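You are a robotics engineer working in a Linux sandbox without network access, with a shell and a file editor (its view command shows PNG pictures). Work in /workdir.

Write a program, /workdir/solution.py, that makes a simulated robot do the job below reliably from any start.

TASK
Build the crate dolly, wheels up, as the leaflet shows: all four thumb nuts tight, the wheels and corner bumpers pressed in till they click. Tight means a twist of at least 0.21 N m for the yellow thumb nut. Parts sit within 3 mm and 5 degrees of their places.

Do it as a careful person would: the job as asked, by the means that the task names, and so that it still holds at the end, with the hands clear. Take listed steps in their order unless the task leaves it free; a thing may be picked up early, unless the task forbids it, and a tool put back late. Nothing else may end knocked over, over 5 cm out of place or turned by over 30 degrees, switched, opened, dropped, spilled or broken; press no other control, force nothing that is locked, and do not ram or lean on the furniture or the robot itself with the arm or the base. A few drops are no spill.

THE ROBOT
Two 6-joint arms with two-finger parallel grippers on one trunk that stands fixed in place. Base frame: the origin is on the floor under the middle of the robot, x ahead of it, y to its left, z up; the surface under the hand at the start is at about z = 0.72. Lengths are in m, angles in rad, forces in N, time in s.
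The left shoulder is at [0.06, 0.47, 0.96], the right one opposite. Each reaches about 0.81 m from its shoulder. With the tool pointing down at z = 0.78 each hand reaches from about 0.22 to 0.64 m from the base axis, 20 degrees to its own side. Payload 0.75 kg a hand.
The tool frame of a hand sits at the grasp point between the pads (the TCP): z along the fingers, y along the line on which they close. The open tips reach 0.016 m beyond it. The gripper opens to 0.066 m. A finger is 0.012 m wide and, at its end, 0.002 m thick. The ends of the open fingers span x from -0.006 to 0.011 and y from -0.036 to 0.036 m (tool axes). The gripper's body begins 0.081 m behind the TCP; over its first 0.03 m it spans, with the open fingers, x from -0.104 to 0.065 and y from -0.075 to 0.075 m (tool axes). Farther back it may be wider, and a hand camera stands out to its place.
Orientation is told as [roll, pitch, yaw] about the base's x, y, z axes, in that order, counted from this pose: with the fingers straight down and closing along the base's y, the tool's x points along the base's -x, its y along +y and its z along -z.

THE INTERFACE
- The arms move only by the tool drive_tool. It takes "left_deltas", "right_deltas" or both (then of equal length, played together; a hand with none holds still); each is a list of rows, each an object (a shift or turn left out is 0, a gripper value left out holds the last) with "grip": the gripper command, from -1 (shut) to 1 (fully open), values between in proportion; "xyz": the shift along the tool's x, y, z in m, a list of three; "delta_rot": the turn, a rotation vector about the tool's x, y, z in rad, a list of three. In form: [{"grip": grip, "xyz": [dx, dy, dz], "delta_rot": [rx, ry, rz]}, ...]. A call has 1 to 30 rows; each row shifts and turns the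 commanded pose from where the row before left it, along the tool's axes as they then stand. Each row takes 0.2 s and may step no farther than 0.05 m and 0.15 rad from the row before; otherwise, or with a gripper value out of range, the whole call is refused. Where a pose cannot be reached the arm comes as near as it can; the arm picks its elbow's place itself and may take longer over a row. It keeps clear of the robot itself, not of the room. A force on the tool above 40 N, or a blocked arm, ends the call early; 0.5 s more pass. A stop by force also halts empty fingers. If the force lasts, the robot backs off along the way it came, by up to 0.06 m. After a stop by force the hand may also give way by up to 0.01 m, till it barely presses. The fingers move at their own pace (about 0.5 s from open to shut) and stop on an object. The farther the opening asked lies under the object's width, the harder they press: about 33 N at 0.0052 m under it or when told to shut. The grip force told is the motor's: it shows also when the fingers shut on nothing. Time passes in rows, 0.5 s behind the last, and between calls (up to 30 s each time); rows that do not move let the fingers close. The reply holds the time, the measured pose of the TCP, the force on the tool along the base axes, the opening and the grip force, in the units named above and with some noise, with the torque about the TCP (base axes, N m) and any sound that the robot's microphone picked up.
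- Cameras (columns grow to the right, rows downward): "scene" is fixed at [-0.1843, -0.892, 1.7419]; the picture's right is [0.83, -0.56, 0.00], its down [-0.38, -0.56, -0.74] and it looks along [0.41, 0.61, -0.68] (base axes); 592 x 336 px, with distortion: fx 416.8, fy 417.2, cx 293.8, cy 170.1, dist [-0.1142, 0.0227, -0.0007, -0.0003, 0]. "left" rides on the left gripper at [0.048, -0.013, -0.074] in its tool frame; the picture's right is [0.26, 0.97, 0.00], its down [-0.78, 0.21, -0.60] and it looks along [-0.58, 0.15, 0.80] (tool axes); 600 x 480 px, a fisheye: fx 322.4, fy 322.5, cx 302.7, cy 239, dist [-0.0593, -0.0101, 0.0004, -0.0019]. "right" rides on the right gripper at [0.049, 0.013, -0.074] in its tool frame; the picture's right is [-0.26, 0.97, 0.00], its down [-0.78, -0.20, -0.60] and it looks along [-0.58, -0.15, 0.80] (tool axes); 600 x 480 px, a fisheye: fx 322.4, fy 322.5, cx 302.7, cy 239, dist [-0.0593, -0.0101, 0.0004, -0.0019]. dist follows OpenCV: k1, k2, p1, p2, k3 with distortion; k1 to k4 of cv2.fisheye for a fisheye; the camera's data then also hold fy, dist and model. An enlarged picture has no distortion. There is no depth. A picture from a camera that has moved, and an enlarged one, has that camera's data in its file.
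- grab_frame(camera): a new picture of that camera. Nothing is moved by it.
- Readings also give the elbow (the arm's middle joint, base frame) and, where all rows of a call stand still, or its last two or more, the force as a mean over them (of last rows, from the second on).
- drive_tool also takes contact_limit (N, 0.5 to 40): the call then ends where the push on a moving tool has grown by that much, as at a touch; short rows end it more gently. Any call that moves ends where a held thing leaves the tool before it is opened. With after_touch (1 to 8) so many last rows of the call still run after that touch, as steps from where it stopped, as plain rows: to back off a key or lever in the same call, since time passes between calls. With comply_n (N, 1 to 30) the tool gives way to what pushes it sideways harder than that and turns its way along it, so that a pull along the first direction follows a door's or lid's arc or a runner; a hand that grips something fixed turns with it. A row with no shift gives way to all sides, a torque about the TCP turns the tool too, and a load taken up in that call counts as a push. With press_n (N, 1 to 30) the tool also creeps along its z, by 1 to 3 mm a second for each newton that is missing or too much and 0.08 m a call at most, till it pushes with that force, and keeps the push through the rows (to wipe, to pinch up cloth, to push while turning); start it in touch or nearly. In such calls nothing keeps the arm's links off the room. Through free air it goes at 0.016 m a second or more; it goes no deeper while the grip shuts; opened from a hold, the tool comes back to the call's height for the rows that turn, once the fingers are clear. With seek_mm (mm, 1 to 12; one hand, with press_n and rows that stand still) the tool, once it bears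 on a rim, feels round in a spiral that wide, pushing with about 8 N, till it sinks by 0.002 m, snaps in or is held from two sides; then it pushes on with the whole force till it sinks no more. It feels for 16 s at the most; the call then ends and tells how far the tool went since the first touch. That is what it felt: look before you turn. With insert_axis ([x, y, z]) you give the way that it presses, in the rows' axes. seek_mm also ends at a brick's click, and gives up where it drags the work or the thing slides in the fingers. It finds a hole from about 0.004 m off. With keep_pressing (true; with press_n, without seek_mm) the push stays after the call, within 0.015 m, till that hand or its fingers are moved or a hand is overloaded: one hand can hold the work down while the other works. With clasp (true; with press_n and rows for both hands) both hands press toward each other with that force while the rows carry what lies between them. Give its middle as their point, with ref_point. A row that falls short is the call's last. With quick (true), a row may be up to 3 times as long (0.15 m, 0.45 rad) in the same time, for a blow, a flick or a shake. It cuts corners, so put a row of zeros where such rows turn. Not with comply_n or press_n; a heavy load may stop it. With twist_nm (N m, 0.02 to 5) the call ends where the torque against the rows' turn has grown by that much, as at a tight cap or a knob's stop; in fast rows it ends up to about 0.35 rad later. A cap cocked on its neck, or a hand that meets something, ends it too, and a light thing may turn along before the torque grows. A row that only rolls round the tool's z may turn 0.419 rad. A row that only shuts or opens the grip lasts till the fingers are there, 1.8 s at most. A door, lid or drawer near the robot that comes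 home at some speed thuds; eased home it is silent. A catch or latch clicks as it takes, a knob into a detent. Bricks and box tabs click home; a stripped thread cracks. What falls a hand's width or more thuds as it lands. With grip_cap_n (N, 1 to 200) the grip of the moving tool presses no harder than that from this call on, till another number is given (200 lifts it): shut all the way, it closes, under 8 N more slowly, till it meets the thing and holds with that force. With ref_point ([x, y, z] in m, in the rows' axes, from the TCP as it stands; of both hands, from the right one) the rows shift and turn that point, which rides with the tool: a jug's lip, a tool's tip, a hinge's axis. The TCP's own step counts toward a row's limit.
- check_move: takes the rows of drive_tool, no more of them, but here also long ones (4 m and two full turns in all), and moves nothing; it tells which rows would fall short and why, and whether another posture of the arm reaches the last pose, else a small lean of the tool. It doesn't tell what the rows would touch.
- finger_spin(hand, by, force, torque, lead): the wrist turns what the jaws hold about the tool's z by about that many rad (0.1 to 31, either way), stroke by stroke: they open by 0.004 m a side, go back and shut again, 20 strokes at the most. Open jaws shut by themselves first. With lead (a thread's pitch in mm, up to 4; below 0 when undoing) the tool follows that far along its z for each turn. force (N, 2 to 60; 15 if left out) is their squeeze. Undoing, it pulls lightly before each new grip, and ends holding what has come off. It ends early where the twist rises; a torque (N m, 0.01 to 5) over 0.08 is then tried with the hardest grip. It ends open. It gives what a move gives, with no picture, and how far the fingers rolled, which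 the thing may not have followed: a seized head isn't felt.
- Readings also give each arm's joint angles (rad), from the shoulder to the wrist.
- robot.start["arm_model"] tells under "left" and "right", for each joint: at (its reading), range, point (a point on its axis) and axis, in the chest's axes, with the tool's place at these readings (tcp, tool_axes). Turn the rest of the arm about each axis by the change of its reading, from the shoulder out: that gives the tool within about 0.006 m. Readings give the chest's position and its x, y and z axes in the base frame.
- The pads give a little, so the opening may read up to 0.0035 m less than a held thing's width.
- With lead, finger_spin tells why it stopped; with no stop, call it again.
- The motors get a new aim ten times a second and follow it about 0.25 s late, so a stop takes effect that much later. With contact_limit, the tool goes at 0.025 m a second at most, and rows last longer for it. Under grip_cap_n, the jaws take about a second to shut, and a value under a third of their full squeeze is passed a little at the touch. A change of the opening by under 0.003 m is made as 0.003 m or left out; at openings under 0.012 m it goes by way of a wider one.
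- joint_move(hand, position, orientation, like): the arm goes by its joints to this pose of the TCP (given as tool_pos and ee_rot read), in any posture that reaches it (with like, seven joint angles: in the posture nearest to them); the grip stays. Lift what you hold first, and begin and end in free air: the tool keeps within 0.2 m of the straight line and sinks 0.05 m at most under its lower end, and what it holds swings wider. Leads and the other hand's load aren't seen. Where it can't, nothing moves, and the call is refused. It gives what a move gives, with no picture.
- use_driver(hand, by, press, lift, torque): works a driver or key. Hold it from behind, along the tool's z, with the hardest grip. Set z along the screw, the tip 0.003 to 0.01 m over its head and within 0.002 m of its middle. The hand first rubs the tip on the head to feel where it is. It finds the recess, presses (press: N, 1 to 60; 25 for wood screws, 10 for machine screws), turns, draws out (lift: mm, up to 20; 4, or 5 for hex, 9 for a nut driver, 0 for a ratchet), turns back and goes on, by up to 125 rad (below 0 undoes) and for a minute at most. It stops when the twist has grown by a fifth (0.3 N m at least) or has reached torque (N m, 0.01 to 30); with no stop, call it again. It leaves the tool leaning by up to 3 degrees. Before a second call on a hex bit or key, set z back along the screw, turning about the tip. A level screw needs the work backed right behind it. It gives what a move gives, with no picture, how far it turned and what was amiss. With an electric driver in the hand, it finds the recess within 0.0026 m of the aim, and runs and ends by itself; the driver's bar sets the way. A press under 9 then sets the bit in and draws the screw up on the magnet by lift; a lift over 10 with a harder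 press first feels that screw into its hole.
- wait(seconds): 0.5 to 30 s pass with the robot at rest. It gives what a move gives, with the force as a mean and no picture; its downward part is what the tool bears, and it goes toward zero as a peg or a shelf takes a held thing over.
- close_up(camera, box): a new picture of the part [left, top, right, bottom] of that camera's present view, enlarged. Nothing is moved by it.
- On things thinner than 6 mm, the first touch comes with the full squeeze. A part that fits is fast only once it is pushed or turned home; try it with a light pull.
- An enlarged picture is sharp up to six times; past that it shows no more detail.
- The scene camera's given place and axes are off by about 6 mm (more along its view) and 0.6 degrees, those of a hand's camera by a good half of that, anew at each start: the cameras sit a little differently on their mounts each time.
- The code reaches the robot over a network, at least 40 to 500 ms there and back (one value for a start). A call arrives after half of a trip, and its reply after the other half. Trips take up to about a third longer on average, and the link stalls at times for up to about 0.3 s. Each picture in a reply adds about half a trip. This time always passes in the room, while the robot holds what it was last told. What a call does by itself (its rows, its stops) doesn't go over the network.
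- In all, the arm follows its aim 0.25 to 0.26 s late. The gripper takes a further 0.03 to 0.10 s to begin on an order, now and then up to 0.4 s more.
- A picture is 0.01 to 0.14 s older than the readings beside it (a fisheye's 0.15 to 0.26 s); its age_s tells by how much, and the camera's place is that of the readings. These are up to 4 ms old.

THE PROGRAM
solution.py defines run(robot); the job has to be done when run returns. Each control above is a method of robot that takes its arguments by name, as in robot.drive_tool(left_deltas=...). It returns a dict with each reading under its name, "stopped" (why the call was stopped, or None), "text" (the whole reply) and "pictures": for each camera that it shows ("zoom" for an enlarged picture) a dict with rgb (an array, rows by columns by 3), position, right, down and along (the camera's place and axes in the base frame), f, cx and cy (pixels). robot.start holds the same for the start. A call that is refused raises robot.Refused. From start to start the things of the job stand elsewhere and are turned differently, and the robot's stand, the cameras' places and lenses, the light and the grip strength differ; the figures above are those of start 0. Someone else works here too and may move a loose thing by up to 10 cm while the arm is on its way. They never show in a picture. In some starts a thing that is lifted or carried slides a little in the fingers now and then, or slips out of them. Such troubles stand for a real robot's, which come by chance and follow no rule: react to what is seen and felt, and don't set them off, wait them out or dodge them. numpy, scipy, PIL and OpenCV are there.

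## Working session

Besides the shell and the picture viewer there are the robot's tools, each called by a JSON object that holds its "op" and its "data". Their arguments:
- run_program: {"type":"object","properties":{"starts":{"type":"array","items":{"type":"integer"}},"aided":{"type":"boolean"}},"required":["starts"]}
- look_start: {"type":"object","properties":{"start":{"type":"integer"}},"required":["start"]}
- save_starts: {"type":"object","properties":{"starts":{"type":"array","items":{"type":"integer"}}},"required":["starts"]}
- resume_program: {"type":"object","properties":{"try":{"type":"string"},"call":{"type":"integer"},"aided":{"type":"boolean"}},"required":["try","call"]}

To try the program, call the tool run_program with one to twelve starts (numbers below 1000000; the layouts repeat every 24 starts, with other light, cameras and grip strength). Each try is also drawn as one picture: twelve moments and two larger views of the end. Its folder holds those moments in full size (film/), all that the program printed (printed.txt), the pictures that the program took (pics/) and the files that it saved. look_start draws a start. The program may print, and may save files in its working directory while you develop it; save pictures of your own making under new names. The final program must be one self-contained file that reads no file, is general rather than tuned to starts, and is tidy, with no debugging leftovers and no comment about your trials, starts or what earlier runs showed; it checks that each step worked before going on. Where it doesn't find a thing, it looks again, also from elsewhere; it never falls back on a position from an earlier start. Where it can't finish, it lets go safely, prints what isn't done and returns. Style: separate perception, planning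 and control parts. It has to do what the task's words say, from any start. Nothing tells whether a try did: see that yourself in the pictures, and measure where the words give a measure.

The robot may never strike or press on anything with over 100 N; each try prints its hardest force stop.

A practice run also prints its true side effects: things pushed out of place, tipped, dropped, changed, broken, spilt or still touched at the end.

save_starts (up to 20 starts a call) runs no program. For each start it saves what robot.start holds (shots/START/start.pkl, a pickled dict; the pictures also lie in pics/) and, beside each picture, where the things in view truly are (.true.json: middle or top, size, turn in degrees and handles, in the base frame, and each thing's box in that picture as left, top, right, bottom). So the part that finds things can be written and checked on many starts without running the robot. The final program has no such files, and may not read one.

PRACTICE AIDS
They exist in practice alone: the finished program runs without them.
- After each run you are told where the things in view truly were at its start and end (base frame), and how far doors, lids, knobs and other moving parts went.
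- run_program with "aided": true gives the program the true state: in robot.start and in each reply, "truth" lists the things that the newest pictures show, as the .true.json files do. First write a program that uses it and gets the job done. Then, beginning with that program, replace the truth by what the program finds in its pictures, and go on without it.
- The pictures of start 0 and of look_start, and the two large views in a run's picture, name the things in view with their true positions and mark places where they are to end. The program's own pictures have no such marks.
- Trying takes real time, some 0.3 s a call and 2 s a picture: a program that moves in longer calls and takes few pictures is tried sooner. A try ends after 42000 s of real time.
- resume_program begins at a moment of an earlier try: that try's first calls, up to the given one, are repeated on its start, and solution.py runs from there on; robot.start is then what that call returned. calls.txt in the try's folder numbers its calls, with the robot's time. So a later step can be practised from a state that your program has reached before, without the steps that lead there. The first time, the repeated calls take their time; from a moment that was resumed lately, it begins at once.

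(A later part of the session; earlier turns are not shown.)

```bash
cd /workdir; python3 - <<'E'
import glob,numpy as np
from collections import defaultdict
S=defaultdict(list)
for f in sorted(glob.glob('runs/02[01]_start*/x.txt')):
    st=0
    for l in open(f):
        w=l.replace('[',' ').replace(']',' ').split()
        if len(w)<2: continue
        if w[1]=='gripped': st=1
        elif w[1] in('STEP','TROUBLE'): st=0
        elif st==1 and w[1]=='refit':
            st=0; t=np.array(w[5:11],float); S[w[2]].append(float(w[3]))
            if np.linalg.norm(t[:3])>3 or np.linalg.norm(t[3:])>70 or float(w[3])<.36: print(f[5:16],l.strip())
for k,v in S.items(): print(k,len(v),np.percentile(v,[0,5,25,50,90]).round(2))
E
```

```text
020_start17 949   refit wheel 0.58 275 [  3.   -0.2  -0.4   3.1 -23.4  32.9]
020_start18 124   refit brace 0.52 245 [  1.4  -0.1  -2.9 -10.7  28.3   1. ]
020_start20 83   refit brace 0.69 185 [-0.3  3.9  4.8 23.9  3.  16.5]
021_start51 507   refit nut 0.70 80 [-0.4  0.7 -3.6 16.8 10.4 -0.8]
021_start51 1002   refit bumper 0.46 63 [  0.    0.8  -1.4 100.3  -3.4  -0.4]
021_start51 1037   refit bumper 0.46 60 [  0.9   0.1  -1.9  50.6 -88.4  -0.7]
021_start53 1433   refit bumper 0.76 57 [-2.7  5.6 -2.  65.3 36.9 -1. ]
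021_start56 1039   refit bumper 0.78 62 [   1.5   -3.3   -2.6 -127.   -43.5    6.4]
021_start56 1121   refit bumper 0.51 62 [ -0.9   0.2  -1.4  -0.8 -76.3  -0.3]
021_start56 1158   refit bumper 0.56 63 [   0.3   -0.7   -2.2  -32.8 -121.2    1.3]
021_start58 218   refit fork 0.54 371 [-0.   1.  -1.5 77.9  0.4 -2.1]
brace 62 [0.52 0.59 0.74 0.82 0.92]
fork 103 [0.42 0.49 0.51 0.53 0.59]
nut 79 [0.46 0.52 0.63 0.68 0.77]
wheel 28 [0.49 0.52 0.58 0.62 0.75]
bumper 16 [0.38 0.42 0.46 0.49 0.66]
```

```bash
cd /workdir; ls; wc -l src/*.py; cat src/p6_sight.py
```

```text
pics
runs
shots
solution.py
src
src_018
src_020
src_021
src_old
start0
tmp
    23 src/dev.py
    34 src/devarm.py
    62 src/devfit.py
    27 src/devlog.py
    68 src/devparts.py
   106 src/devx.py
    80 src/p0_base.py
   182 src/p10_job.py
   138 src/p1_shape.py
   168 src/p1b_kit.py
    82 src/p2_kin.py
   292 src/p3_view.py
   120 src/p4_belief.py
   132 src/p4b_world.py
   221 src/p5_hand.py
   330 src/p6_sight.py
   166 src/p7_room.py
   410 src/p8_plan.py
   426 src/p9_work.py
    31 src/replay.py
    21 src/xlog.py
  3119 total
from p0_base import *
from p1b_kit import *
from p3_view import *
from p4b_world import *
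from p5_hand import *
from p7_room import PART_POINTS
# ======================================================================
# Perception: finding the deck and the parts
# ======================================================================

TABLE_LOW, TABLE_HIGH = np.array([0.225, -0.70]), np.array([0.80, 0.64])


def table_grid(cell, low=TABLE_LOW, high=TABLE_HIGH):
    xs, ys = np.meshgrid(np.arange(low[0], high[0], cell), np.arange(low[1], high[1], cell), indexing="ij")
    return np.stack([xs, ys, np.full_like(xs, MAT_TOP)], -1)


def rectangles(votes, grid, half, rim, yaws):
    """For each yaw: the best match and its pose, for a rectangle with votes for it inside and against it on its rim."""
    cell, reach = grid[1, 0, 0] - grid[0, 0, 0], math.hypot(*half) + 2 * rim
    around = table_grid(cell, (-reach, -reach), (reach + cell / 2,) * 2)
    for yaw in yaws:
        beyond = (np.abs(around @ about_z(yaw * DEG))[..., :2] - half).max(-1)
        pattern = np.where(beyond < 0, 1, np.where(beyond < rim, -1, 0)).astype(np.float32)
        match = cv2.filter2D(np.float32(votes), -1, pattern / np.abs(pattern).sum(), borderType=cv2.BORDER_CONSTANT)
        yield match.max(), pose(grid.reshape(-1, 3)[match.argmax()], about_z(yaw * DEG))


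def best_of(scored):
    return max(scored, key=lambda item: item[0], default=(0.0, None))


def find_deck(views):
    """The pose of the blue rectangle of the deck's size."""
    grid = table_grid(5 * MM, TABLE_LOW - 0.08) + DECK_THICKNESS * EZ
    votes, voters = np.zeros(grid.shape[:2]), np.zeros(grid.shape[:2])
    for view in views:
        pixels = view.project(grid)
        blue = view.sample(view.colour("blue"), pixels)
        seen = view.sees(grid.reshape(-1, 3)).reshape(blue.shape)
        seen &= (blue > 0.5) | (view.sample(view.tone, pixels).mean(2) > 4.2)
        votes += seen * (2 * blue - 1)
        voters += seen
    return best_of(rectangles(votes / np.maximum(voters, 1), grid, DECK_HALF, 0.035, range(-45, 46, 3)))[1]


def resting(kind, tilts, turns, period=2 * math.pi, axis=EY):
    """Poses of a part that lies on the plane z = 0 with its middle over the origin."""
    points = SHAPES[kind].edges[:, :3]
    middle = (points.min(0) + points.max(0)) / 2
    poses = []
    for tilt in tilts:
        for yaw in np.arange(turns) * period / turns:
            axes = about_z(yaw) @ turn(axis * tilt * DEG)
            poses.append(pose(np.r_[-(axes @ middle)[:2], -(points @ axes[2]).min()], axes))
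    return poses


class Looks:
    """How to find one kind of part: its colour, the size and height of that patch, and the ways it may lie."""

    def __init__(self, colour, size, height, least, reach, blur, shown, level, leaning, fallen):
        self.colour, self.size, self.height, self.least = colour, size, height, least
        self.blur, self.shown = blur, shown
        self.level, self.leaning, self.fallen = level, leaning, fallen
        self.shifts = table_grid(0.9 * blur * MM, (-reach, -reach), (reach + MM,) * 2).reshape(-1, 3) * (1, 1, 0)


LOOKS = {
    "brace": Looks("light", 0.02, 0.010, 0.9, 0.12, 16, 0.45, resting("brace", [0], 24, math.pi), [],
                   resting("brace", [90], 24, math.pi)),
    "fork": Looks("brass", 0.018, 0.012, 0.25, 0.036, 4, 0.38, resting("fork", [0], 36), [],
                  resting("fork", [90, -90], 24) + resting("fork", [147], 24, axis=EX)),
    "nut": Looks("yellow", 0.013, 0.014, 0.3, 0.011, 4, 0.45, resting("nut", [0], 1), resting("nut", [36], 12),
                 resting("nut", [90], 10) + resting("nut", [180], 1)),
    "wheel": Looks("red", 0.015, 0.027, 0.1, 0.018, 4, 0.45,
                   resting("wheel", [0], 1) + resting("wheel", [90], 12, math.pi), resting("wheel", [30], 10), []),
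    "bumper": Looks("dark", 0.016, 0.013, 0.7, 0.011, 4, 0.6, resting("bumper", [0], 1), resting("bumper", [15], 8),
                    resting("bumper", [90], 10) + resting("bumper", [180], 1)),
}


def spreads(along, up, lean, yaw):
    return np.array([along * MM, along * MM, up * MM, lean, lean, yaw])


class Sight:
    """Takes pictures with the hands and keeps the belief and the world up to date with them."""

    SHOWN, GONE = 0.36, 0.2
    RANGE = 0.36

    def __init__(self, rig, world):
        self.rig, self.belief, self.world = rig, rig.belief, world
        self.calibrated = set()
        for side, hand in rig.hands.items():
            view = View(rig.robot.start["pictures"][side])
            hand.given_mount = hand.mount = inverse(read_pose(rig.robot.start, side)) @ view.frame

    def take(self, hand, picture=None):
        view = View(picture or self.rig.robot.grab_frame(camera=hand.side)["pictures"][hand.side])
        hand.note(view.frame @ inverse(hand.given_mount))
        self.place(hand, view)
        return view

    def place(self, hand, view):
        tool = hand.tool
        view.frame, view.hand = tool @ hand.mount, hand
        view.blockers = finger_bodies(tool, hand.width + 0.5 * MM, 2.5 * MM)

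    def calibrate(self, view):
        """Find how the camera sits on its mount from where it shows the fingers."""
        hand = view.hand
        view.frame, view.blockers = hand.mount, []
        fit = fit_bodies(view, finger_bodies(np.eye(4), hand.width, -0.3 * MM), hand.mount[:3, 3],
                         spreads(3, 3, 0.004, 0.004))
        note("calibrate", hand.side, fit.support, fit.twist * 1000)  #D
        if fit.support > self.SHOWN:
            hand.mount = inverse(fit.motion) @ hand.mount
            self.calibrated.add(hand.side)
        self.place(hand, view)

    def anchor(self, view, name, doubt=3):
        """Fit the mat or the deck, and learn from it where it and the hand are."""
        seated = [part for part in self.world.parts if part.seat] if name == "deck" else []
        bodies = [self.world.body(name), *(self.world.body(part, weight=0.4) for part in seated)]
        others = self.world.bodies(2.5 * MM, without=(name, *seated))
        hand, pivot = view.hand, view.hand.tool[:3, 3]
        fit = fit_bodies(view, bodies, pivot, np.linalg.cholesky(self.belief.spread(hand.side, name, pivot, doubt)), others)
        if fit.count < 40 or fit.support < self.SHOWN:
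            note("  anchor", name, "FAILED", fit.support, fit.count) if fit.count >= 40 else None  #D
            return False
        used = self.belief.learn(hand.side, name, fit)  #D
        #R self.belief.learn(hand.side, name, fit)
        note("  anchor", name, fit.support, fit.count, fit.twist * 1000, "doubt %d" % used if used else "")  #D
        self.place(hand, view)
        return True

    def look(self, hand):
        view = self.take(hand)
        if hand.side not in self.calibrated and not hand.load:
            self.calibrate(view)
        view.shows_deck, view.shows_mat = self.anchor(view, "deck"), self.anchor(view, "mat")
        return view

    def look_at_deck(self, hand):
        """A look that must find the deck, even if it has been pushed a little."""
        view = self.look(hand)
        if not view.shows_deck:
            self.belief.loosen("deck", spreads(4, 1, 0.01, 0.03))
            if not self.anchor(view, "deck", doubt=8):
                self.world.deck_found = False
                raise Trouble("the deck is not where it was")
        return view

    def refit(self, view, part, spread, frame=None):
        """The part's pose near the given or the known one, and the share of its outline that bears it out."""
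        frame = self.world.frame(part) if frame is None else frame
        fit = fit_bodies(view, [Body(SHAPES[part.kind], frame)], carry(frame, MIDDLES[part.kind]), spread,
                         self.world.bodies(without=(part,)))
        note("  refit", part.kind, fit.support, fit.count, fit.twist * 1000)  #D
        show(view, part.kind, [Body(SHAPES[part.kind], fit.motion @ frame)], self.world.bodies(without=(part,)))  #D
        return fit.motion @ frame, fit.support * (fit.count > 15)

    def on_level_ground(self, kind, frame):
        points = carry(frame, PART_POINTS[kind])
        return np.ptp(self.world.ground(points)) < 1 * MM and not self.world.over_deck(points).any()

    def levelled(self, kind, frame):
        """The pose, put right if the part lies almost level on level ground."""
        for way in (EZ, -EZ, unit(frame[:3, 2] * (1, 1, 0)))[:3 if kind == "wheel" else 1]:
            if angle_between(frame[:3, 2], way) < 0.1:
                frame = twisted(frame, np.r_[0, 0, 0, turn_vector(turn_onto(frame[:3, 2], way))], carry(frame, MIDDLES[kind]))
                gap = carry(frame, SHAPES[kind].edges[:, :3])[:, 2].min() - self.world.ground(frame[:3, 3])
                return shifted(frame, -gap * EZ) if abs(gap) < 5 * MM else frame
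        return frame

    def locate(self, view, part, within):
        """Refit a loose part that the hand is to take; False if it is not there."""
        frame = self.world.frame(part)
        if self.on_level_ground(part.kind, frame) or part.kind == "brace":
            spread = spreads(within, 0.4 * within + 0.5, 0.01, 0.015 * within)
            frame, support = self.refit(view, part, spread, self.levelled(part.kind, frame))
        else:
            frame, support = self.refit(view, part, spreads(within, 0.5 * within + 0.5, 0.03 * within, 0.015 * within))
        if support < 0.8 * self.SHOWN:
            return False
        self.world.put(part, frame)
        return True

    def locate_load(self, view, within):
        """Refit the part in the hand, which can only have slid or swung between the pads."""
        hand, part = view.hand, view.hand.load
        axes = hand.tool[:3, :3]
        spread = np.zeros((6, 6))
        spread[:3, :3] = axes * np.array([within, 0.6, within]) * MM
        spread[3:, 3:] = axes * np.array([0.015, 0.025 * within, 0.012])
        spread[:3, 3:] = np.cross(spread[3:, 3:].T, carry(self.world.frame(part), MIDDLES[part.kind]) - hand.tool[:3, 3]).T
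        frame, support = self.refit(view, part, spread)
        if support > self.GONE:
            self.world.put(part, frame, hand.side)
        return support > self.GONE

    def share_seen(self, view, kind, frame, others):
        """How much of a part at this pose nothing hides."""
        return view.sees(carry(frame, SHAPES[kind].outline(carry(inverse(frame), view.eye))[0][::5]), others).mean()

    def from_above(self, view, kind, others=()):
        """A grid over the table, the cells that are seen, and how far each stands out in this kind's colour."""
        looks, cell = LOOKS[kind], 4 * MM
        middle = np.clip(view.eye[:2], TABLE_LOW, TABLE_HIGH)
        grid = table_grid(cell, np.maximum(TABLE_LOW - 0.04, middle - 0.36), np.minimum(TABLE_HIGH, middle + 0.36))
        grid[..., 2] = self.world.ground(grid) + looks.height
        seen = view.sees(grid.reshape(-1, 3), others).reshape(grid.shape[:2]).astype(np.float32)
        colour = view.sample(view.colour(looks.colour), view.project(grid))
        inner, outer = (cv2.GaussianBlur(colour * seen, (0, 0), size) / (cv2.GaussianBlur(seen, (0, 0), size) + 1e-3)
                        for size in (0.5 * looks.size / cell, 1.8 * looks.size / cell))
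        return grid, seen, (inner - outer) * seen

    def patches(self, view, kind):
        """Places on the table that stand out in the colour of this kind of part."""
        grid, _, contrast = self.from_above(view, kind)
        peaks = (contrast > LOOKS[kind].least) & (contrast >= cv2.dilate(contrast, np.ones((9, 9), np.uint8)))
        peaks &= (carry(inverse(self.world.mat), grid)[..., 0] < MAT_HALF[0] + 0.075) & (grid[..., 0] > TABLE_LOW[0])
        return grid[peaks][np.argsort(-contrast[peaks])]

    def find_brace(self, view):
        """The score and the pose of a bar of a brace's size that is light, or that hides the blue of the deck."""
        grid, seen, contrast = self.from_above(view, "brace", self.world.bodies(5 * MM, without=("deck",)))
        hides_deck = (0.6 - view.sample(view.colour("blue"), view.project(grid))) * seen * self.world.over_deck(grid)
        bars = [frame for votes in (np.clip(contrast, -0.5, 0.5), hides_deck) for _, frame in
                sorted(rectangles(votes, grid, BRACE_HALF, 0.012, range(0, 180, 3)), key=lambda bar: -bar[0])[:2]]
        spread = np.array([6 * MM, 20 * MM, 6 * MM, 0.05, 0.2, 0.03])
        return best_of(self.rated(view, "brace", shifted(frame, -4 * MM * EZ), self.world.bodies(),
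                                  np.kron(np.eye(2), frame[:3, :3]) * spread) for frame in bars)

    def rated(self, view, kind, frame, others, spread):
        """The score and the pose of the best fit near this pose."""
        fit = fit_bodies(view, [Body(SHAPES[kind], frame)], carry(frame, MIDDLES[kind]), spread, others, kind == "brace")
        return fit.support * min(1, 1.3 * self.share_seen(view, kind, fit.motion @ frame, others)), fit.motion @ frame

    def best_pose(self, view, kind, point, rests, others):
        """The best fit of a part that lies near the point in one of these ways."""
        looks, trials = LOOKS[kind], []
        ground = np.r_[point[:2], self.world.ground(point)]
        for rest in rests:
            frame = shifted(rest, ground)
            outline = Outline(view, [Body(SHAPES[kind], frame)], spacing=5.0)
            if len(outline) > 10:
                outline.thin_out(70, np.random.default_rng(0))
                shifts = view.project(outline.points[:, None] + looks.shifts) - outline.pixels[:, None]
                scores = outline.scores(shifts.astype(np.float32), looks.blur)
                trials.append((scores.max(), shifted(frame, looks.shifts[scores.argmax()])))
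        best = (0.0, None)
        for _, frame in sorted(trials, key=lambda trial: -trial[0])[:3]:
            rise, lean = (1.5, 0.03) if self.on_level_ground(kind, frame) else (4, 0.12)
            fit = fit_bodies(view, [Body(SHAPES[kind], frame)], carry(frame, MIDDLES[kind]),
                             spreads(0.8 * looks.blur, rise, lean, 0.1), others, search=kind == "brace")
            score = fit.support * min(1, 1.3 * self.share_seen(view, kind, fit.motion @ frame, others))
            best = max(best, (score, fit.motion @ frame), key=lambda item: item[0])
        return best

    def identify(self, view, kind, point, without, thorough):
        """The score and the pose of a part of this kind near the point."""
        looks = LOOKS[kind]
        others = [body for body in self.world.bodies(without=without) if distance(body.frame[:2, 3], point[:2]) < 0.3]
        best = self.best_pose(view, kind, point, looks.level, others)
        at_edge = self.world.over_mat(point, 0.03) and not self.world.over_mat(point, -0.03)
        for rests, wanted, handicap in ((looks.leaning, at_edge or thorough, 0.03), (looks.fallen, thorough, 0.07)):
            if wanted and 0.1 < best[0] < looks.shown + 0.25:
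                score, frame = self.best_pose(view, kind, point, rests, others)
                best = max(best, (score - handicap, frame), key=lambda item: item[0])
        return best

    def recheck(self, view, part):
        """Refit a loose part that should be in plain view, and forget it if it is not there."""
        frame = self.world.frame(part)
        if distance(frame[:3, 3], view.eye) > 0.8 * self.RANGE or not (view.shows_deck or view.shows_mat):
            return
        share = self.share_seen(view, part.kind, frame, self.world.bodies(without=(part,)))
        if share > 0.75:
            frame, support = self.refit(view, part, spreads(4, 1.5, 0.02, 0.04))
            if support < self.GONE:
                note("FORGET", part.kind, frame[:3, 3] * 1000)  #D
                self.world.forget(part)
            elif support * share > 0.85 * part.score:
                self.world.put(part, frame)
                part.score = max(part.score, support * share)

    def admit(self, kind, score, frame):
        """Add a part that was found, unless a surer one is in that place or there are enough surer ones."""
        world, new = self.world, Body(SHAPES[kind], frame)
        rivals = [part for part in world.parts if part.carrier in ("mat", "deck") and min(
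            new.distance(carry(world.frame(part), CORES[part.kind])).min(),
            world.body(part).distance(carry(frame, CORES[kind])).min()) < 0]
        if any(part.seat or part.score - LOOKS[part.kind].shown > score - LOOKS[kind].shown for part in rivals):
            return
        part = Part(kind, "mat", frame, score)
        world.put(part, frame)
        world.parts = [other for other in world.parts if other not in rivals] + [part]
        note("ADMIT", kind, score, frame[:3, 3] * 1000, "tilt %.0f" % (angle_between(frame[:3, 2], EZ) / DEG))  #D
        for seat in world.seats:
            if part.carrier == "deck" and seat.kind == kind and not seat.part and seat.holds(part.local):
                world.seat(part, seat, max(0, seat.misfit(part.local)[1]) * (kind == "nut"))

    def scan(self, view, kinds=KINDS[1:], thorough=False):
        """Bring the list of loose parts up to date with a view."""
        for part in self.world.loose():
            self.recheck(view, part)
        for kind in kinds:
            for point in self.patches(view, kind):
                unsure = [part for part in self.world.loose() if part.score < LOOKS[part.kind].shown + 0.12]
                known = self.world.bodies(5 * MM, without=(*unsure, "deck"))
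                if kind == "bumper":
                    known.append(Body(SHAPES["fixtures"], self.world.mat, 8 * MM))
                if distance(point, view.eye) < self.RANGE and view.sees(point[None], known)[0]:
                    score, frame = self.identify(view, kind, point, unsure, thorough)
                    if score > LOOKS[kind].shown and frame[0, 3] > TABLE_LOW[0] + 0.01:
                        self.admit(kind, score, frame)

    def place_deck_and_mat(self, pictures):
        """A first guess from the start's pictures: the deck on the mat, and the braces on their blocks."""
        views = [self.take(hand, pictures[side]) for side, hand in self.rig.hands.items()]
        deck = find_deck([*views, View(pictures["scene"])])
        self.belief.place("deck", deck, spreads(15, 0.3, 0.001, 0.04))
        self.belief.place("mat", deck @ inverse(DECK_HOME), spreads(3, 0.3, 0.0005, 0.005))
        self.belief.tie("mat", "deck", (1, 1, 0, 0, 0, 1))
        for side in (1, -1):
            self.world.parts.append(Part("brace", "mat", pose((BLOCK_X, side * BRACE_HOME, BLOCK_HEIGHT)), 0.6))
```

```bash
cd /workdir; cat src/p0_base.py src/p1_shape.py src/p1b_kit.py
```

```text
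import math

import cv2
import numpy as np
from scipy.spatial import ConvexHull
from scipy.spatial.transform import Rotation
from devlog import note, show  #D

MM = 0.001
DEG = math.pi / 180
EX, EY, EZ = np.eye(3)


# ======================================================================
# Rigid motions
# ======================================================================

def unit(v):
    v = np.asarray(v, float)
    return v / np.maximum(np.linalg.norm(v, axis=-1, keepdims=True), 1e-12)


def distance(a, b):
    return float(np.linalg.norm(np.subtract(a, b)))


def turn(vector):
    return cv2.Rodrigues(np.array(vector, float))[0]


def turn_vector(matrix):
    return Rotation.from_matrix(matrix[:3, :3]).as_rotvec()


def pose(position=(0, 0, 0), axes=None):
    out = np.eye(4)
    out[:3, 3] = position
    if axes is not None:
        out[:3, :3] = axes
    return out


def inverse(frame):
    return pose(-frame[:3, :3].T @ frame[:3, 3], frame[:3, :3].T)


def carry(frame, points):
    return np.asarray(points, float) @ frame[:3, :3].T + frame[:3, 3]


def shifted(frame, shift):
    return pose(frame[:3, 3] + shift, frame[:3, :3])


def twisted(frame, twist, pivot=None):
    """The frame turned by twist[3:] about the pivot, then shifted by twist[:3]."""
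    pivot = frame[:3, 3] if pivot is None else pivot
    spin = turn(twist[3:])
    return pose(pivot + spin @ (frame[:3, 3] - pivot) + twist[:3], spin @ frame[:3, :3])


def twist_between(start, end):
    return np.r_[end[:3, 3] - start[:3, 3], turn_vector(end[:3, :3] @ start[:3, :3].T)]


def angle_between(a, b):
    return math.atan2(np.linalg.norm(np.cross(a, b)), np.dot(a, b))


def turn_onto(a, b):
    """The least rotation that takes direction a to direction b."""
    return turn(unit(np.cross(a, b)) * angle_between(a, b))


def wrapped(angle, period=2 * math.pi):
    return (angle + period / 2) % period - period / 2


def ramp(value, low, high):
    return np.clip((value - low) / (high - low), 0, 1)
from p0_base import *
# ======================================================================
# Shapes: edges to match in pictures, and convex solids
# ======================================================================

COLOURS = (None, "blue", "light", "dark", "brass", "yellow", "red")
MARK = 2


class Solid:
    """A convex body, as the planes that bound it."""

    def __init__(self, corners):
        corners = np.asarray(corners, float).reshape(-1, 3)
        self.corners, planes = corners, ConvexHull(corners).equations
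        self.planes = planes[np.unique(planes.round(4), axis=0, return_index=True)[1]]
        self.centre = (corners.min(0) + corners.max(0)) / 2
        self.radius = np.linalg.norm(corners - self.centre, axis=1).max()

    def hides(self, eye, points, margin):
        """Which points lie behind the body, grown by the margin, as seen from the eye."""
        rays = points - eye
        along = np.clip(rays @ (self.centre - eye) / (rays * rays).sum(1), 0, 1)
        miss = eye + along[:, None] * rays - self.centre
        hidden = (miss * miss).sum(1) < (self.radius + max(margin, 0)) ** 2
        if hidden.any():
            height = self.planes[:, :3] @ eye + self.planes[:, 3] - margin
            slope = rays[hidden] @ self.planes[:, :3].T
            cross = -height / np.where(np.abs(slope) < 1e-12, 1e-12, slope)
            enter = np.where(slope <= -1e-12, cross, 0).max(1)
            leave = np.where(slope > -1e-12, cross, 1).min(1)
            hidden[hidden] = enter < np.minimum(leave, 1)
        return hidden

    def distance(self, points):
        return (points @ self.planes[:, :3].T + self.planes[:, 3]).max(1)


class Shape:
    """Points on the edges of a thing, each with its direction and the two faces that meet there.

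    Edges take the step, the colour and the weight that are set when they are added.
    """

    def __init__(self, colour=None, step=1.0 * MM, weight=1.0):
        self.colour, self.step, self.weight = colour, step, weight
        self.edges = np.zeros((0, 18))
        self.solids = []

    def counts(self, lengths):
        return np.maximum(1, np.round(lengths / self.step)).astype(int)

    def add_edges(self, start, end, face_a, face_b, sharp, outward=None):
        outward = unit(np.add(face_a, face_b)) if outward is None else outward
        start, end, face_a, face_b, outward = (
            np.reshape(v, (-1, 3)) for v in np.broadcast_arrays(start, end, face_a, face_b, outward))
        counts = self.counts(np.linalg.norm(end - start, axis=1))
        index = np.repeat(np.arange(len(counts)), counts)
        share = np.concatenate([(np.arange(n) + 0.5) / n for n in counts])[:, None]
        points = start[index] + share * (end - start)[index]
        traits = np.tile([sharp, COLOURS.index(self.colour), self.weight], (len(index), 1))
        rows = np.c_[points, unit(end - start)[index], face_a[index], face_b[index], outward[index], traits]
        self.edges = np.vstack([self.edges, rows])

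    def loft(self, rings, sharp_rings, sharp_sides=False, solid=True):
        """A body through closed rings that run anticlockwise about the way from first to last."""
        rings = np.asarray(rings, float)
        following = np.roll(rings, -1, axis=1)
        faces = unit(np.cross(following[:-1] + following[1:] - rings[:-1] - rings[1:],
                              rings[1:] - rings[:-1]))
        cap = unit(np.cross(rings[0], following[0]).sum(0))
        bands = [-cap, *faces, cap]
        for k, ring in enumerate(rings):
            self.add_edges(ring, following[k], bands[k], bands[k + 1], k in sharp_rings)
        self.add_edges(rings[:-1], rings[1:], np.roll(faces, 1, axis=1), faces, sharp_sides)
        if solid:
            self.solids.append(Solid(rings[:, ::max(1, rings.shape[1] // 16)]))

    def lathe(self, profile, sharp_rings, frame=np.eye(4), solid=True):
        """A round body about z, from (radius, height) pairs."""
        self.loft([carry(frame, circle(r, z)) for r, z in profile], sharp_rings, solid=solid)

    def prism(self, outline, low, high, frame=np.eye(4), solid=True):
        rings = [carry(frame, [(x, y, z) for x, y in outline]) for z in (low, high)]
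        self.loft(rings, (0, 1), sharp_sides=True, solid=solid)

    def box(self, low, high):
        outline = [low[:2], (high[0], low[1]), high[:2], (low[0], high[1])]
        self.prism(outline, low[2], high[2])

    def mark(self, radius, frame):
        """A circle on a face: the rim of a hole or the border of a colour."""
        ring = carry(frame, circle(radius, 0))
        self.add_edges(ring, np.roll(ring, -1, axis=0), frame[:3, 2], frame[:3, 2], MARK,
                       unit(ring - frame[:3, 3]))

    def outline(self, eye):
        """The edge points that face the eye: place, direction, outward side, colour within, weight."""
        sight = eye - self.edges[:, :3]
        a = (sight * self.edges[:, 6:9]).sum(1) > 0
        b = (sight * self.edges[:, 9:12]).sum(1) > 0
        shown = (a != b) | (a & (self.edges[:, 15] > 0))
        edges = self.edges[shown]
        colours = edges[:, 16] * ((a != b)[shown] | (edges[:, 15] == MARK))
        return edges[:, :3], edges[:, 3:6], edges[:, 12:15], colours.astype(int), edges[:, 17]


def circle(radius, height, count=48):
    angles = np.arange(count) * 2 * math.pi / count
    return np.c_[radius * np.cos(angles), radius * np.sin(angles), np.full(count, height)]


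def rounded_rectangle(half_x, half_y, radius, height):
    ring = []
    for k, (sx, sy) in enumerate(((1, 1), (-1, 1), (-1, -1), (1, -1))):
        for angle in (k + np.linspace(0, 1, 8)) * math.pi / 2:
            ring.append((sx * (half_x - radius) + radius * math.cos(angle),
                         sy * (half_y - radius) + radius * math.sin(angle), height))
    return np.array(ring)


class Body:
    """A shape at a pose; the margin grows it where it hides other things."""

    def __init__(self, shape, frame, margin=-0.3 * MM, weight=1.0):
        self.shape, self.frame, self.margin, self.weight = shape, frame, margin, weight

    def hides(self, eye, points):
        back = inverse(self.frame)
        eye, points = carry(back, eye), carry(back, points)
        hidden = np.zeros(len(points), bool)
        for solid in self.shape.solids:
            hidden |= solid.hides(eye, points, self.margin)
        return hidden

    def distance(self, points):
        local = carry(inverse(self.frame), points)
        return np.min([solid.distance(local) for solid in self.shape.solids], axis=0)
from p0_base import *
from p1_shape import *
from p2_kin import *
# ======================================================================
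# The kit and the hand: shapes and sizes
# ======================================================================

TABLE_TOP = 0.720
MAT_THICKNESS, DECK_THICKNESS, SLAB = 6 * MM, 16 * MM, 10 * MM
MAT_TOP = TABLE_TOP + MAT_THICKNESS
ROW, STUD, PIN = 66 * MM, 72 * MM, 135 * MM
PEG_X, PEG_Y = 112 * MM, 187 * MM
DECK_HALF = np.array([125, 200]) * MM
STUD_HEIGHT, PEG_HEIGHT = 26 * MM, 12.8 * MM
BRACE_HALF = np.array([19.9, 155]) * MM
BRACE_THICKNESS, PLATE_THICKNESS = 8 * MM, 3 * MM
AXLE_HEIGHT, CHEEK_HEIGHT = 33.5 * MM, 42 * MM
WHEEL_RADIUS, AXLE_REACH = 25 * MM, 19 * MM
NUT_HEIGHT, BUMPER_HEIGHT = 16 * MM, 21 * MM
TIP = 15.7 * MM
TIP_MIDDLE = 5 * MM
FULL_WIDTH = 66 * MM
CORNERS = [(sx, sy) for sx in (1, -1) for sy in (1, -1)]
Z_TO_X = np.array([[0.0, 0, 1], [1, 0, 0], [0, 1, 0]])


def millimetres(values):
    return np.array(values, float) * MM


def deck_shape():
    """Origin in the middle of the face that carries the studs; y along the rows."""
    shape = Shape("blue", step=1.5 * MM)
    shape.loft([rounded_rectangle(*(DECK_HALF - inset), 16 * MM - inset, z)
                for inset, z in ((0, -SLAB), (0, -0.8 * MM), (0.8 * MM, 0))], ())
    on_corner = (np.abs(shape.edges[:, :2]) > DECK_HALF - 16 * MM).all(1)
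    shape.edges = shape.edges[on_corner | (shape.edges[:, 2] > -0.99 * SLAB)]
    for half in DECK_HALF - 16 * MM * np.eye(2):
        lips = Shape("blue", step=1.5 * MM)
        lips.box(np.r_[-half, -DECK_THICKNESS], np.r_[half, -SLAB])
        shape.edges = np.vstack([shape.edges, lips.edges[lips.edges[:, 2] < -1.01 * SLAB]])
        shape.solids += lips.solids
    shape.colour, shape.weight = None, 0.12
    for x in (-28, 0, 28):
        shape.box(millimetres((x - 0.6, -180, 0)), millimetres((x + 0.6, 180, 4)))
    shape.step, shape.weight = 0.7 * MM, 2.0
    for sx, sy in CORNERS:
        for x, y, radius, height, chamfer in ((ROW, STUD, 3.8 * MM, STUD_HEIGHT, 0.7 * MM),
                                              (ROW, PIN, 3.75 * MM, 12.4 * MM, 1.05 * MM),
                                              (PEG_X, PEG_Y, 5.7 * MM, PEG_HEIGHT, 1.2 * MM)):
            shape.lathe([(radius, 0), (radius, height - chamfer), (radius - chamfer, height)],
                        (2,), pose((sx * x, sy * y, 0)))
    return shape


def fixtures_shape():
    """The blocks for the braces and the chocks for the wheels, from the middle of the mat's top."""
    shape = Shape("dark", weight=0.5)
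    for middle, half, height in FIXTURES:
        shape.box(np.r_[middle - half, 0], np.r_[middle + half, height])
    return shape


def mat_shape():
    shape = fixtures_shape()
    shape.step, shape.weight = 2 * MM, 0.6
    shape.box(np.r_[-MAT_HALF, -MAT_THICKNESS], np.r_[MAT_HALF, 0])
    return shape


def brace_shape():
    """Origin in the middle of the underside; y along it."""
    shape = Shape()
    shape.box(np.r_[-BRACE_HALF, 0], np.r_[BRACE_HALF, BRACE_THICKNESS])
    shape.edges[:, 17] += 1.5 * (np.abs(shape.edges[:, 1]) > 154.9 * MM)
    shape.colour, shape.weight = "dark", 3.0
    for y in (-PIN, -STUD, STUD, PIN):
        shape.mark(4.2 * MM, pose((0, y, BRACE_THICKNESS)))
    return shape


def fork_shape():
    """Origin under the hole between the cheeks; the tail points along -y."""
    shape = Shape()
    for y in (0, STUD - PIN):
        shape.mark(4.7 * MM, pose((0, y, PLATE_THICKNESS)))
    shape.colour = "brass"
    shape.box(millimetres((-16.3, -76.8, 0)), millimetres((16.3, 19.6, 3)))
    half = millimetres([(19.6, 3), (13.2, 30.5), (11.8, 42), (6.2, 42), (4.2, 39.5), (4.2, 30.5)])
    for x in millimetres((-16.3, 13.5)):
        shape.prism([*half, *(half[::-1] * (-1, 1))], 0, 2.8 * MM, pose((x, 0, 0), Z_TO_X), solid=False)
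        for piece in (half[1:], half[1:] * (-1, 1), [*half[:2], *(half[:2] * (-1, 1))]):
            shape.solids.append(Solid([(x + t, y, z) for y, z in piece for t in (0, 2.8 * MM)]))
    return shape


def nut_shape():
    """Origin in the middle of the underside."""
    shape = Shape("yellow")
    shape.lathe(millimetres([(8, 0), (8, 6)]), (0,))
    shape.lathe(millimetres([(14.7, 6), (14.7, 15.4), (14.2, 16)]), (0,))
    shape.colour = None
    shape.mark(4.4 * MM, pose((0, 0, NUT_HEIGHT)))
    shape.mark(4.4 * MM, pose(axes=DOWN))
    return shape


def wheel_shape():
    """Origin in the middle; z along the axle."""
    shape = Shape("dark")
    shoulder = [(21.9, 10.1), (23.45, 9.7), (24.6, 8.55), (25, 7)]
    shape.lathe(millimetres([(r, -z) for r, z in shoulder] + shoulder[::-1]), ())
    shape.colour, shape.weight = None, 0.4
    shape.lathe(millimetres([(8, -12.1), (8, 12.1)]), (0, 1))
    shape.weight = 1.0
    shape.lathe(millimetres([(3, -19), (3.9, -18.1), (3.9, 18.1), (3, 19)]), (0, 3))
    shape.colour = "red"
    shape.mark(18 * MM, pose((0, 0, 10.1 * MM)))
    shape.mark(18 * MM, pose((0, 0, -10.1 * MM), DOWN))
    return shape


def bumper_shape():
    """Origin in the middle of the underside."""
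    shape = Shape("dark")
    shape.lathe(millimetres([(15, 0), (18, 3), (18, 18), (15, 21)]), ())
    shape.weight = 0.5
    shape.mark(6.5 * MM, pose(axes=DOWN))
    return shape


def finger_shape(side):
    """In the tool's axes, with the jaws shut."""
    def section(back, front, inner, outer, z):
        ring = millimetres([(back, inner, z), (front, inner, z), (front, outer, z), (back, outer, z)])
        return ring if side > 0 else (ring * (1, -1, 1))[::-1]

    shape = Shape()
    knuckle = section(-18, 20.2, 4.8, 23.3, -35)
    shape.loft([knuckle, section(0.2, 10, -0.1, 1.8, 15.7)], ())
    shape.edges = shape.edges[shape.edges[:, 2] > -34.9 * MM]
    shape.solids.append(Solid([knuckle, section(-29, 24, 7, 34, -64)]))
    shape.solids.append(Solid([section(15, 22, 4.5, 27, -38), section(15, 29, 6, 34, -48),
                               section(15, 29, 7, 34, -64)]))
    return shape


MAT_HALF = np.array([172, 420]) * MM
DECK_HOME = pose((40 * MM, 0, DECK_THICKNESS))
BLOCK_X, BLOCK_HALF, BLOCK_HEIGHT = -135 * MM, millimetres((23, 4.8)), 10 * MM
BLOCK_YS, BRACE_HOME = millimetres((-270, -70, 70, 270)), 172 * MM
CHOCKS = millimetres([(x, y) for x in (15, 105) for y in (-328, 328)])
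FIXTURES = ([(np.array([BLOCK_X, y]), BLOCK_HALF, BLOCK_HEIGHT) for y in BLOCK_YS]
            + [(middle + (x, 0), millimetres((2.9, 11.8)), 4 * MM)
               for middle in CHOCKS for x in millimetres((-16.5, 16.5))])
SHAPES = {"deck": deck_shape(), "mat": mat_shape(), "fixtures": fixtures_shape(), "brace": brace_shape(),
          "fork": fork_shape(), "nut": nut_shape(), "wheel": wheel_shape(), "bumper": bumper_shape()}
MIDDLES = {kind: (shape.edges[:, :3].min(0) + shape.edges[:, :3].max(0)) / 2 for kind, shape in SHAPES.items()}
CORES = {"brace": millimetres([(0, y, 4) for y in range(-140, 141, 20)]),
         "fork": millimetres([(0, y, 1.5) for y in range(-65, 11, 15)] + [(x, 0, 17) for x in (-15, 15)]),
         "nut": millimetres([(0, 0, 11), *circle(9, 11, 6)]),
         "wheel": millimetres([(0, 0, 0), *circle(17, 0, 8)]),
         "bumper": millimetres([(0, 0, 10), *circle(11, 10, 6)])}
FINGERS = {side: finger_shape(side) for side in (1, -1)}


def finger_bodies(tool, width, margin):
    return [Body(FINGERS[side], tool @ pose((0, side * width / 2, 0)), margin) for side in (1, -1)]
```

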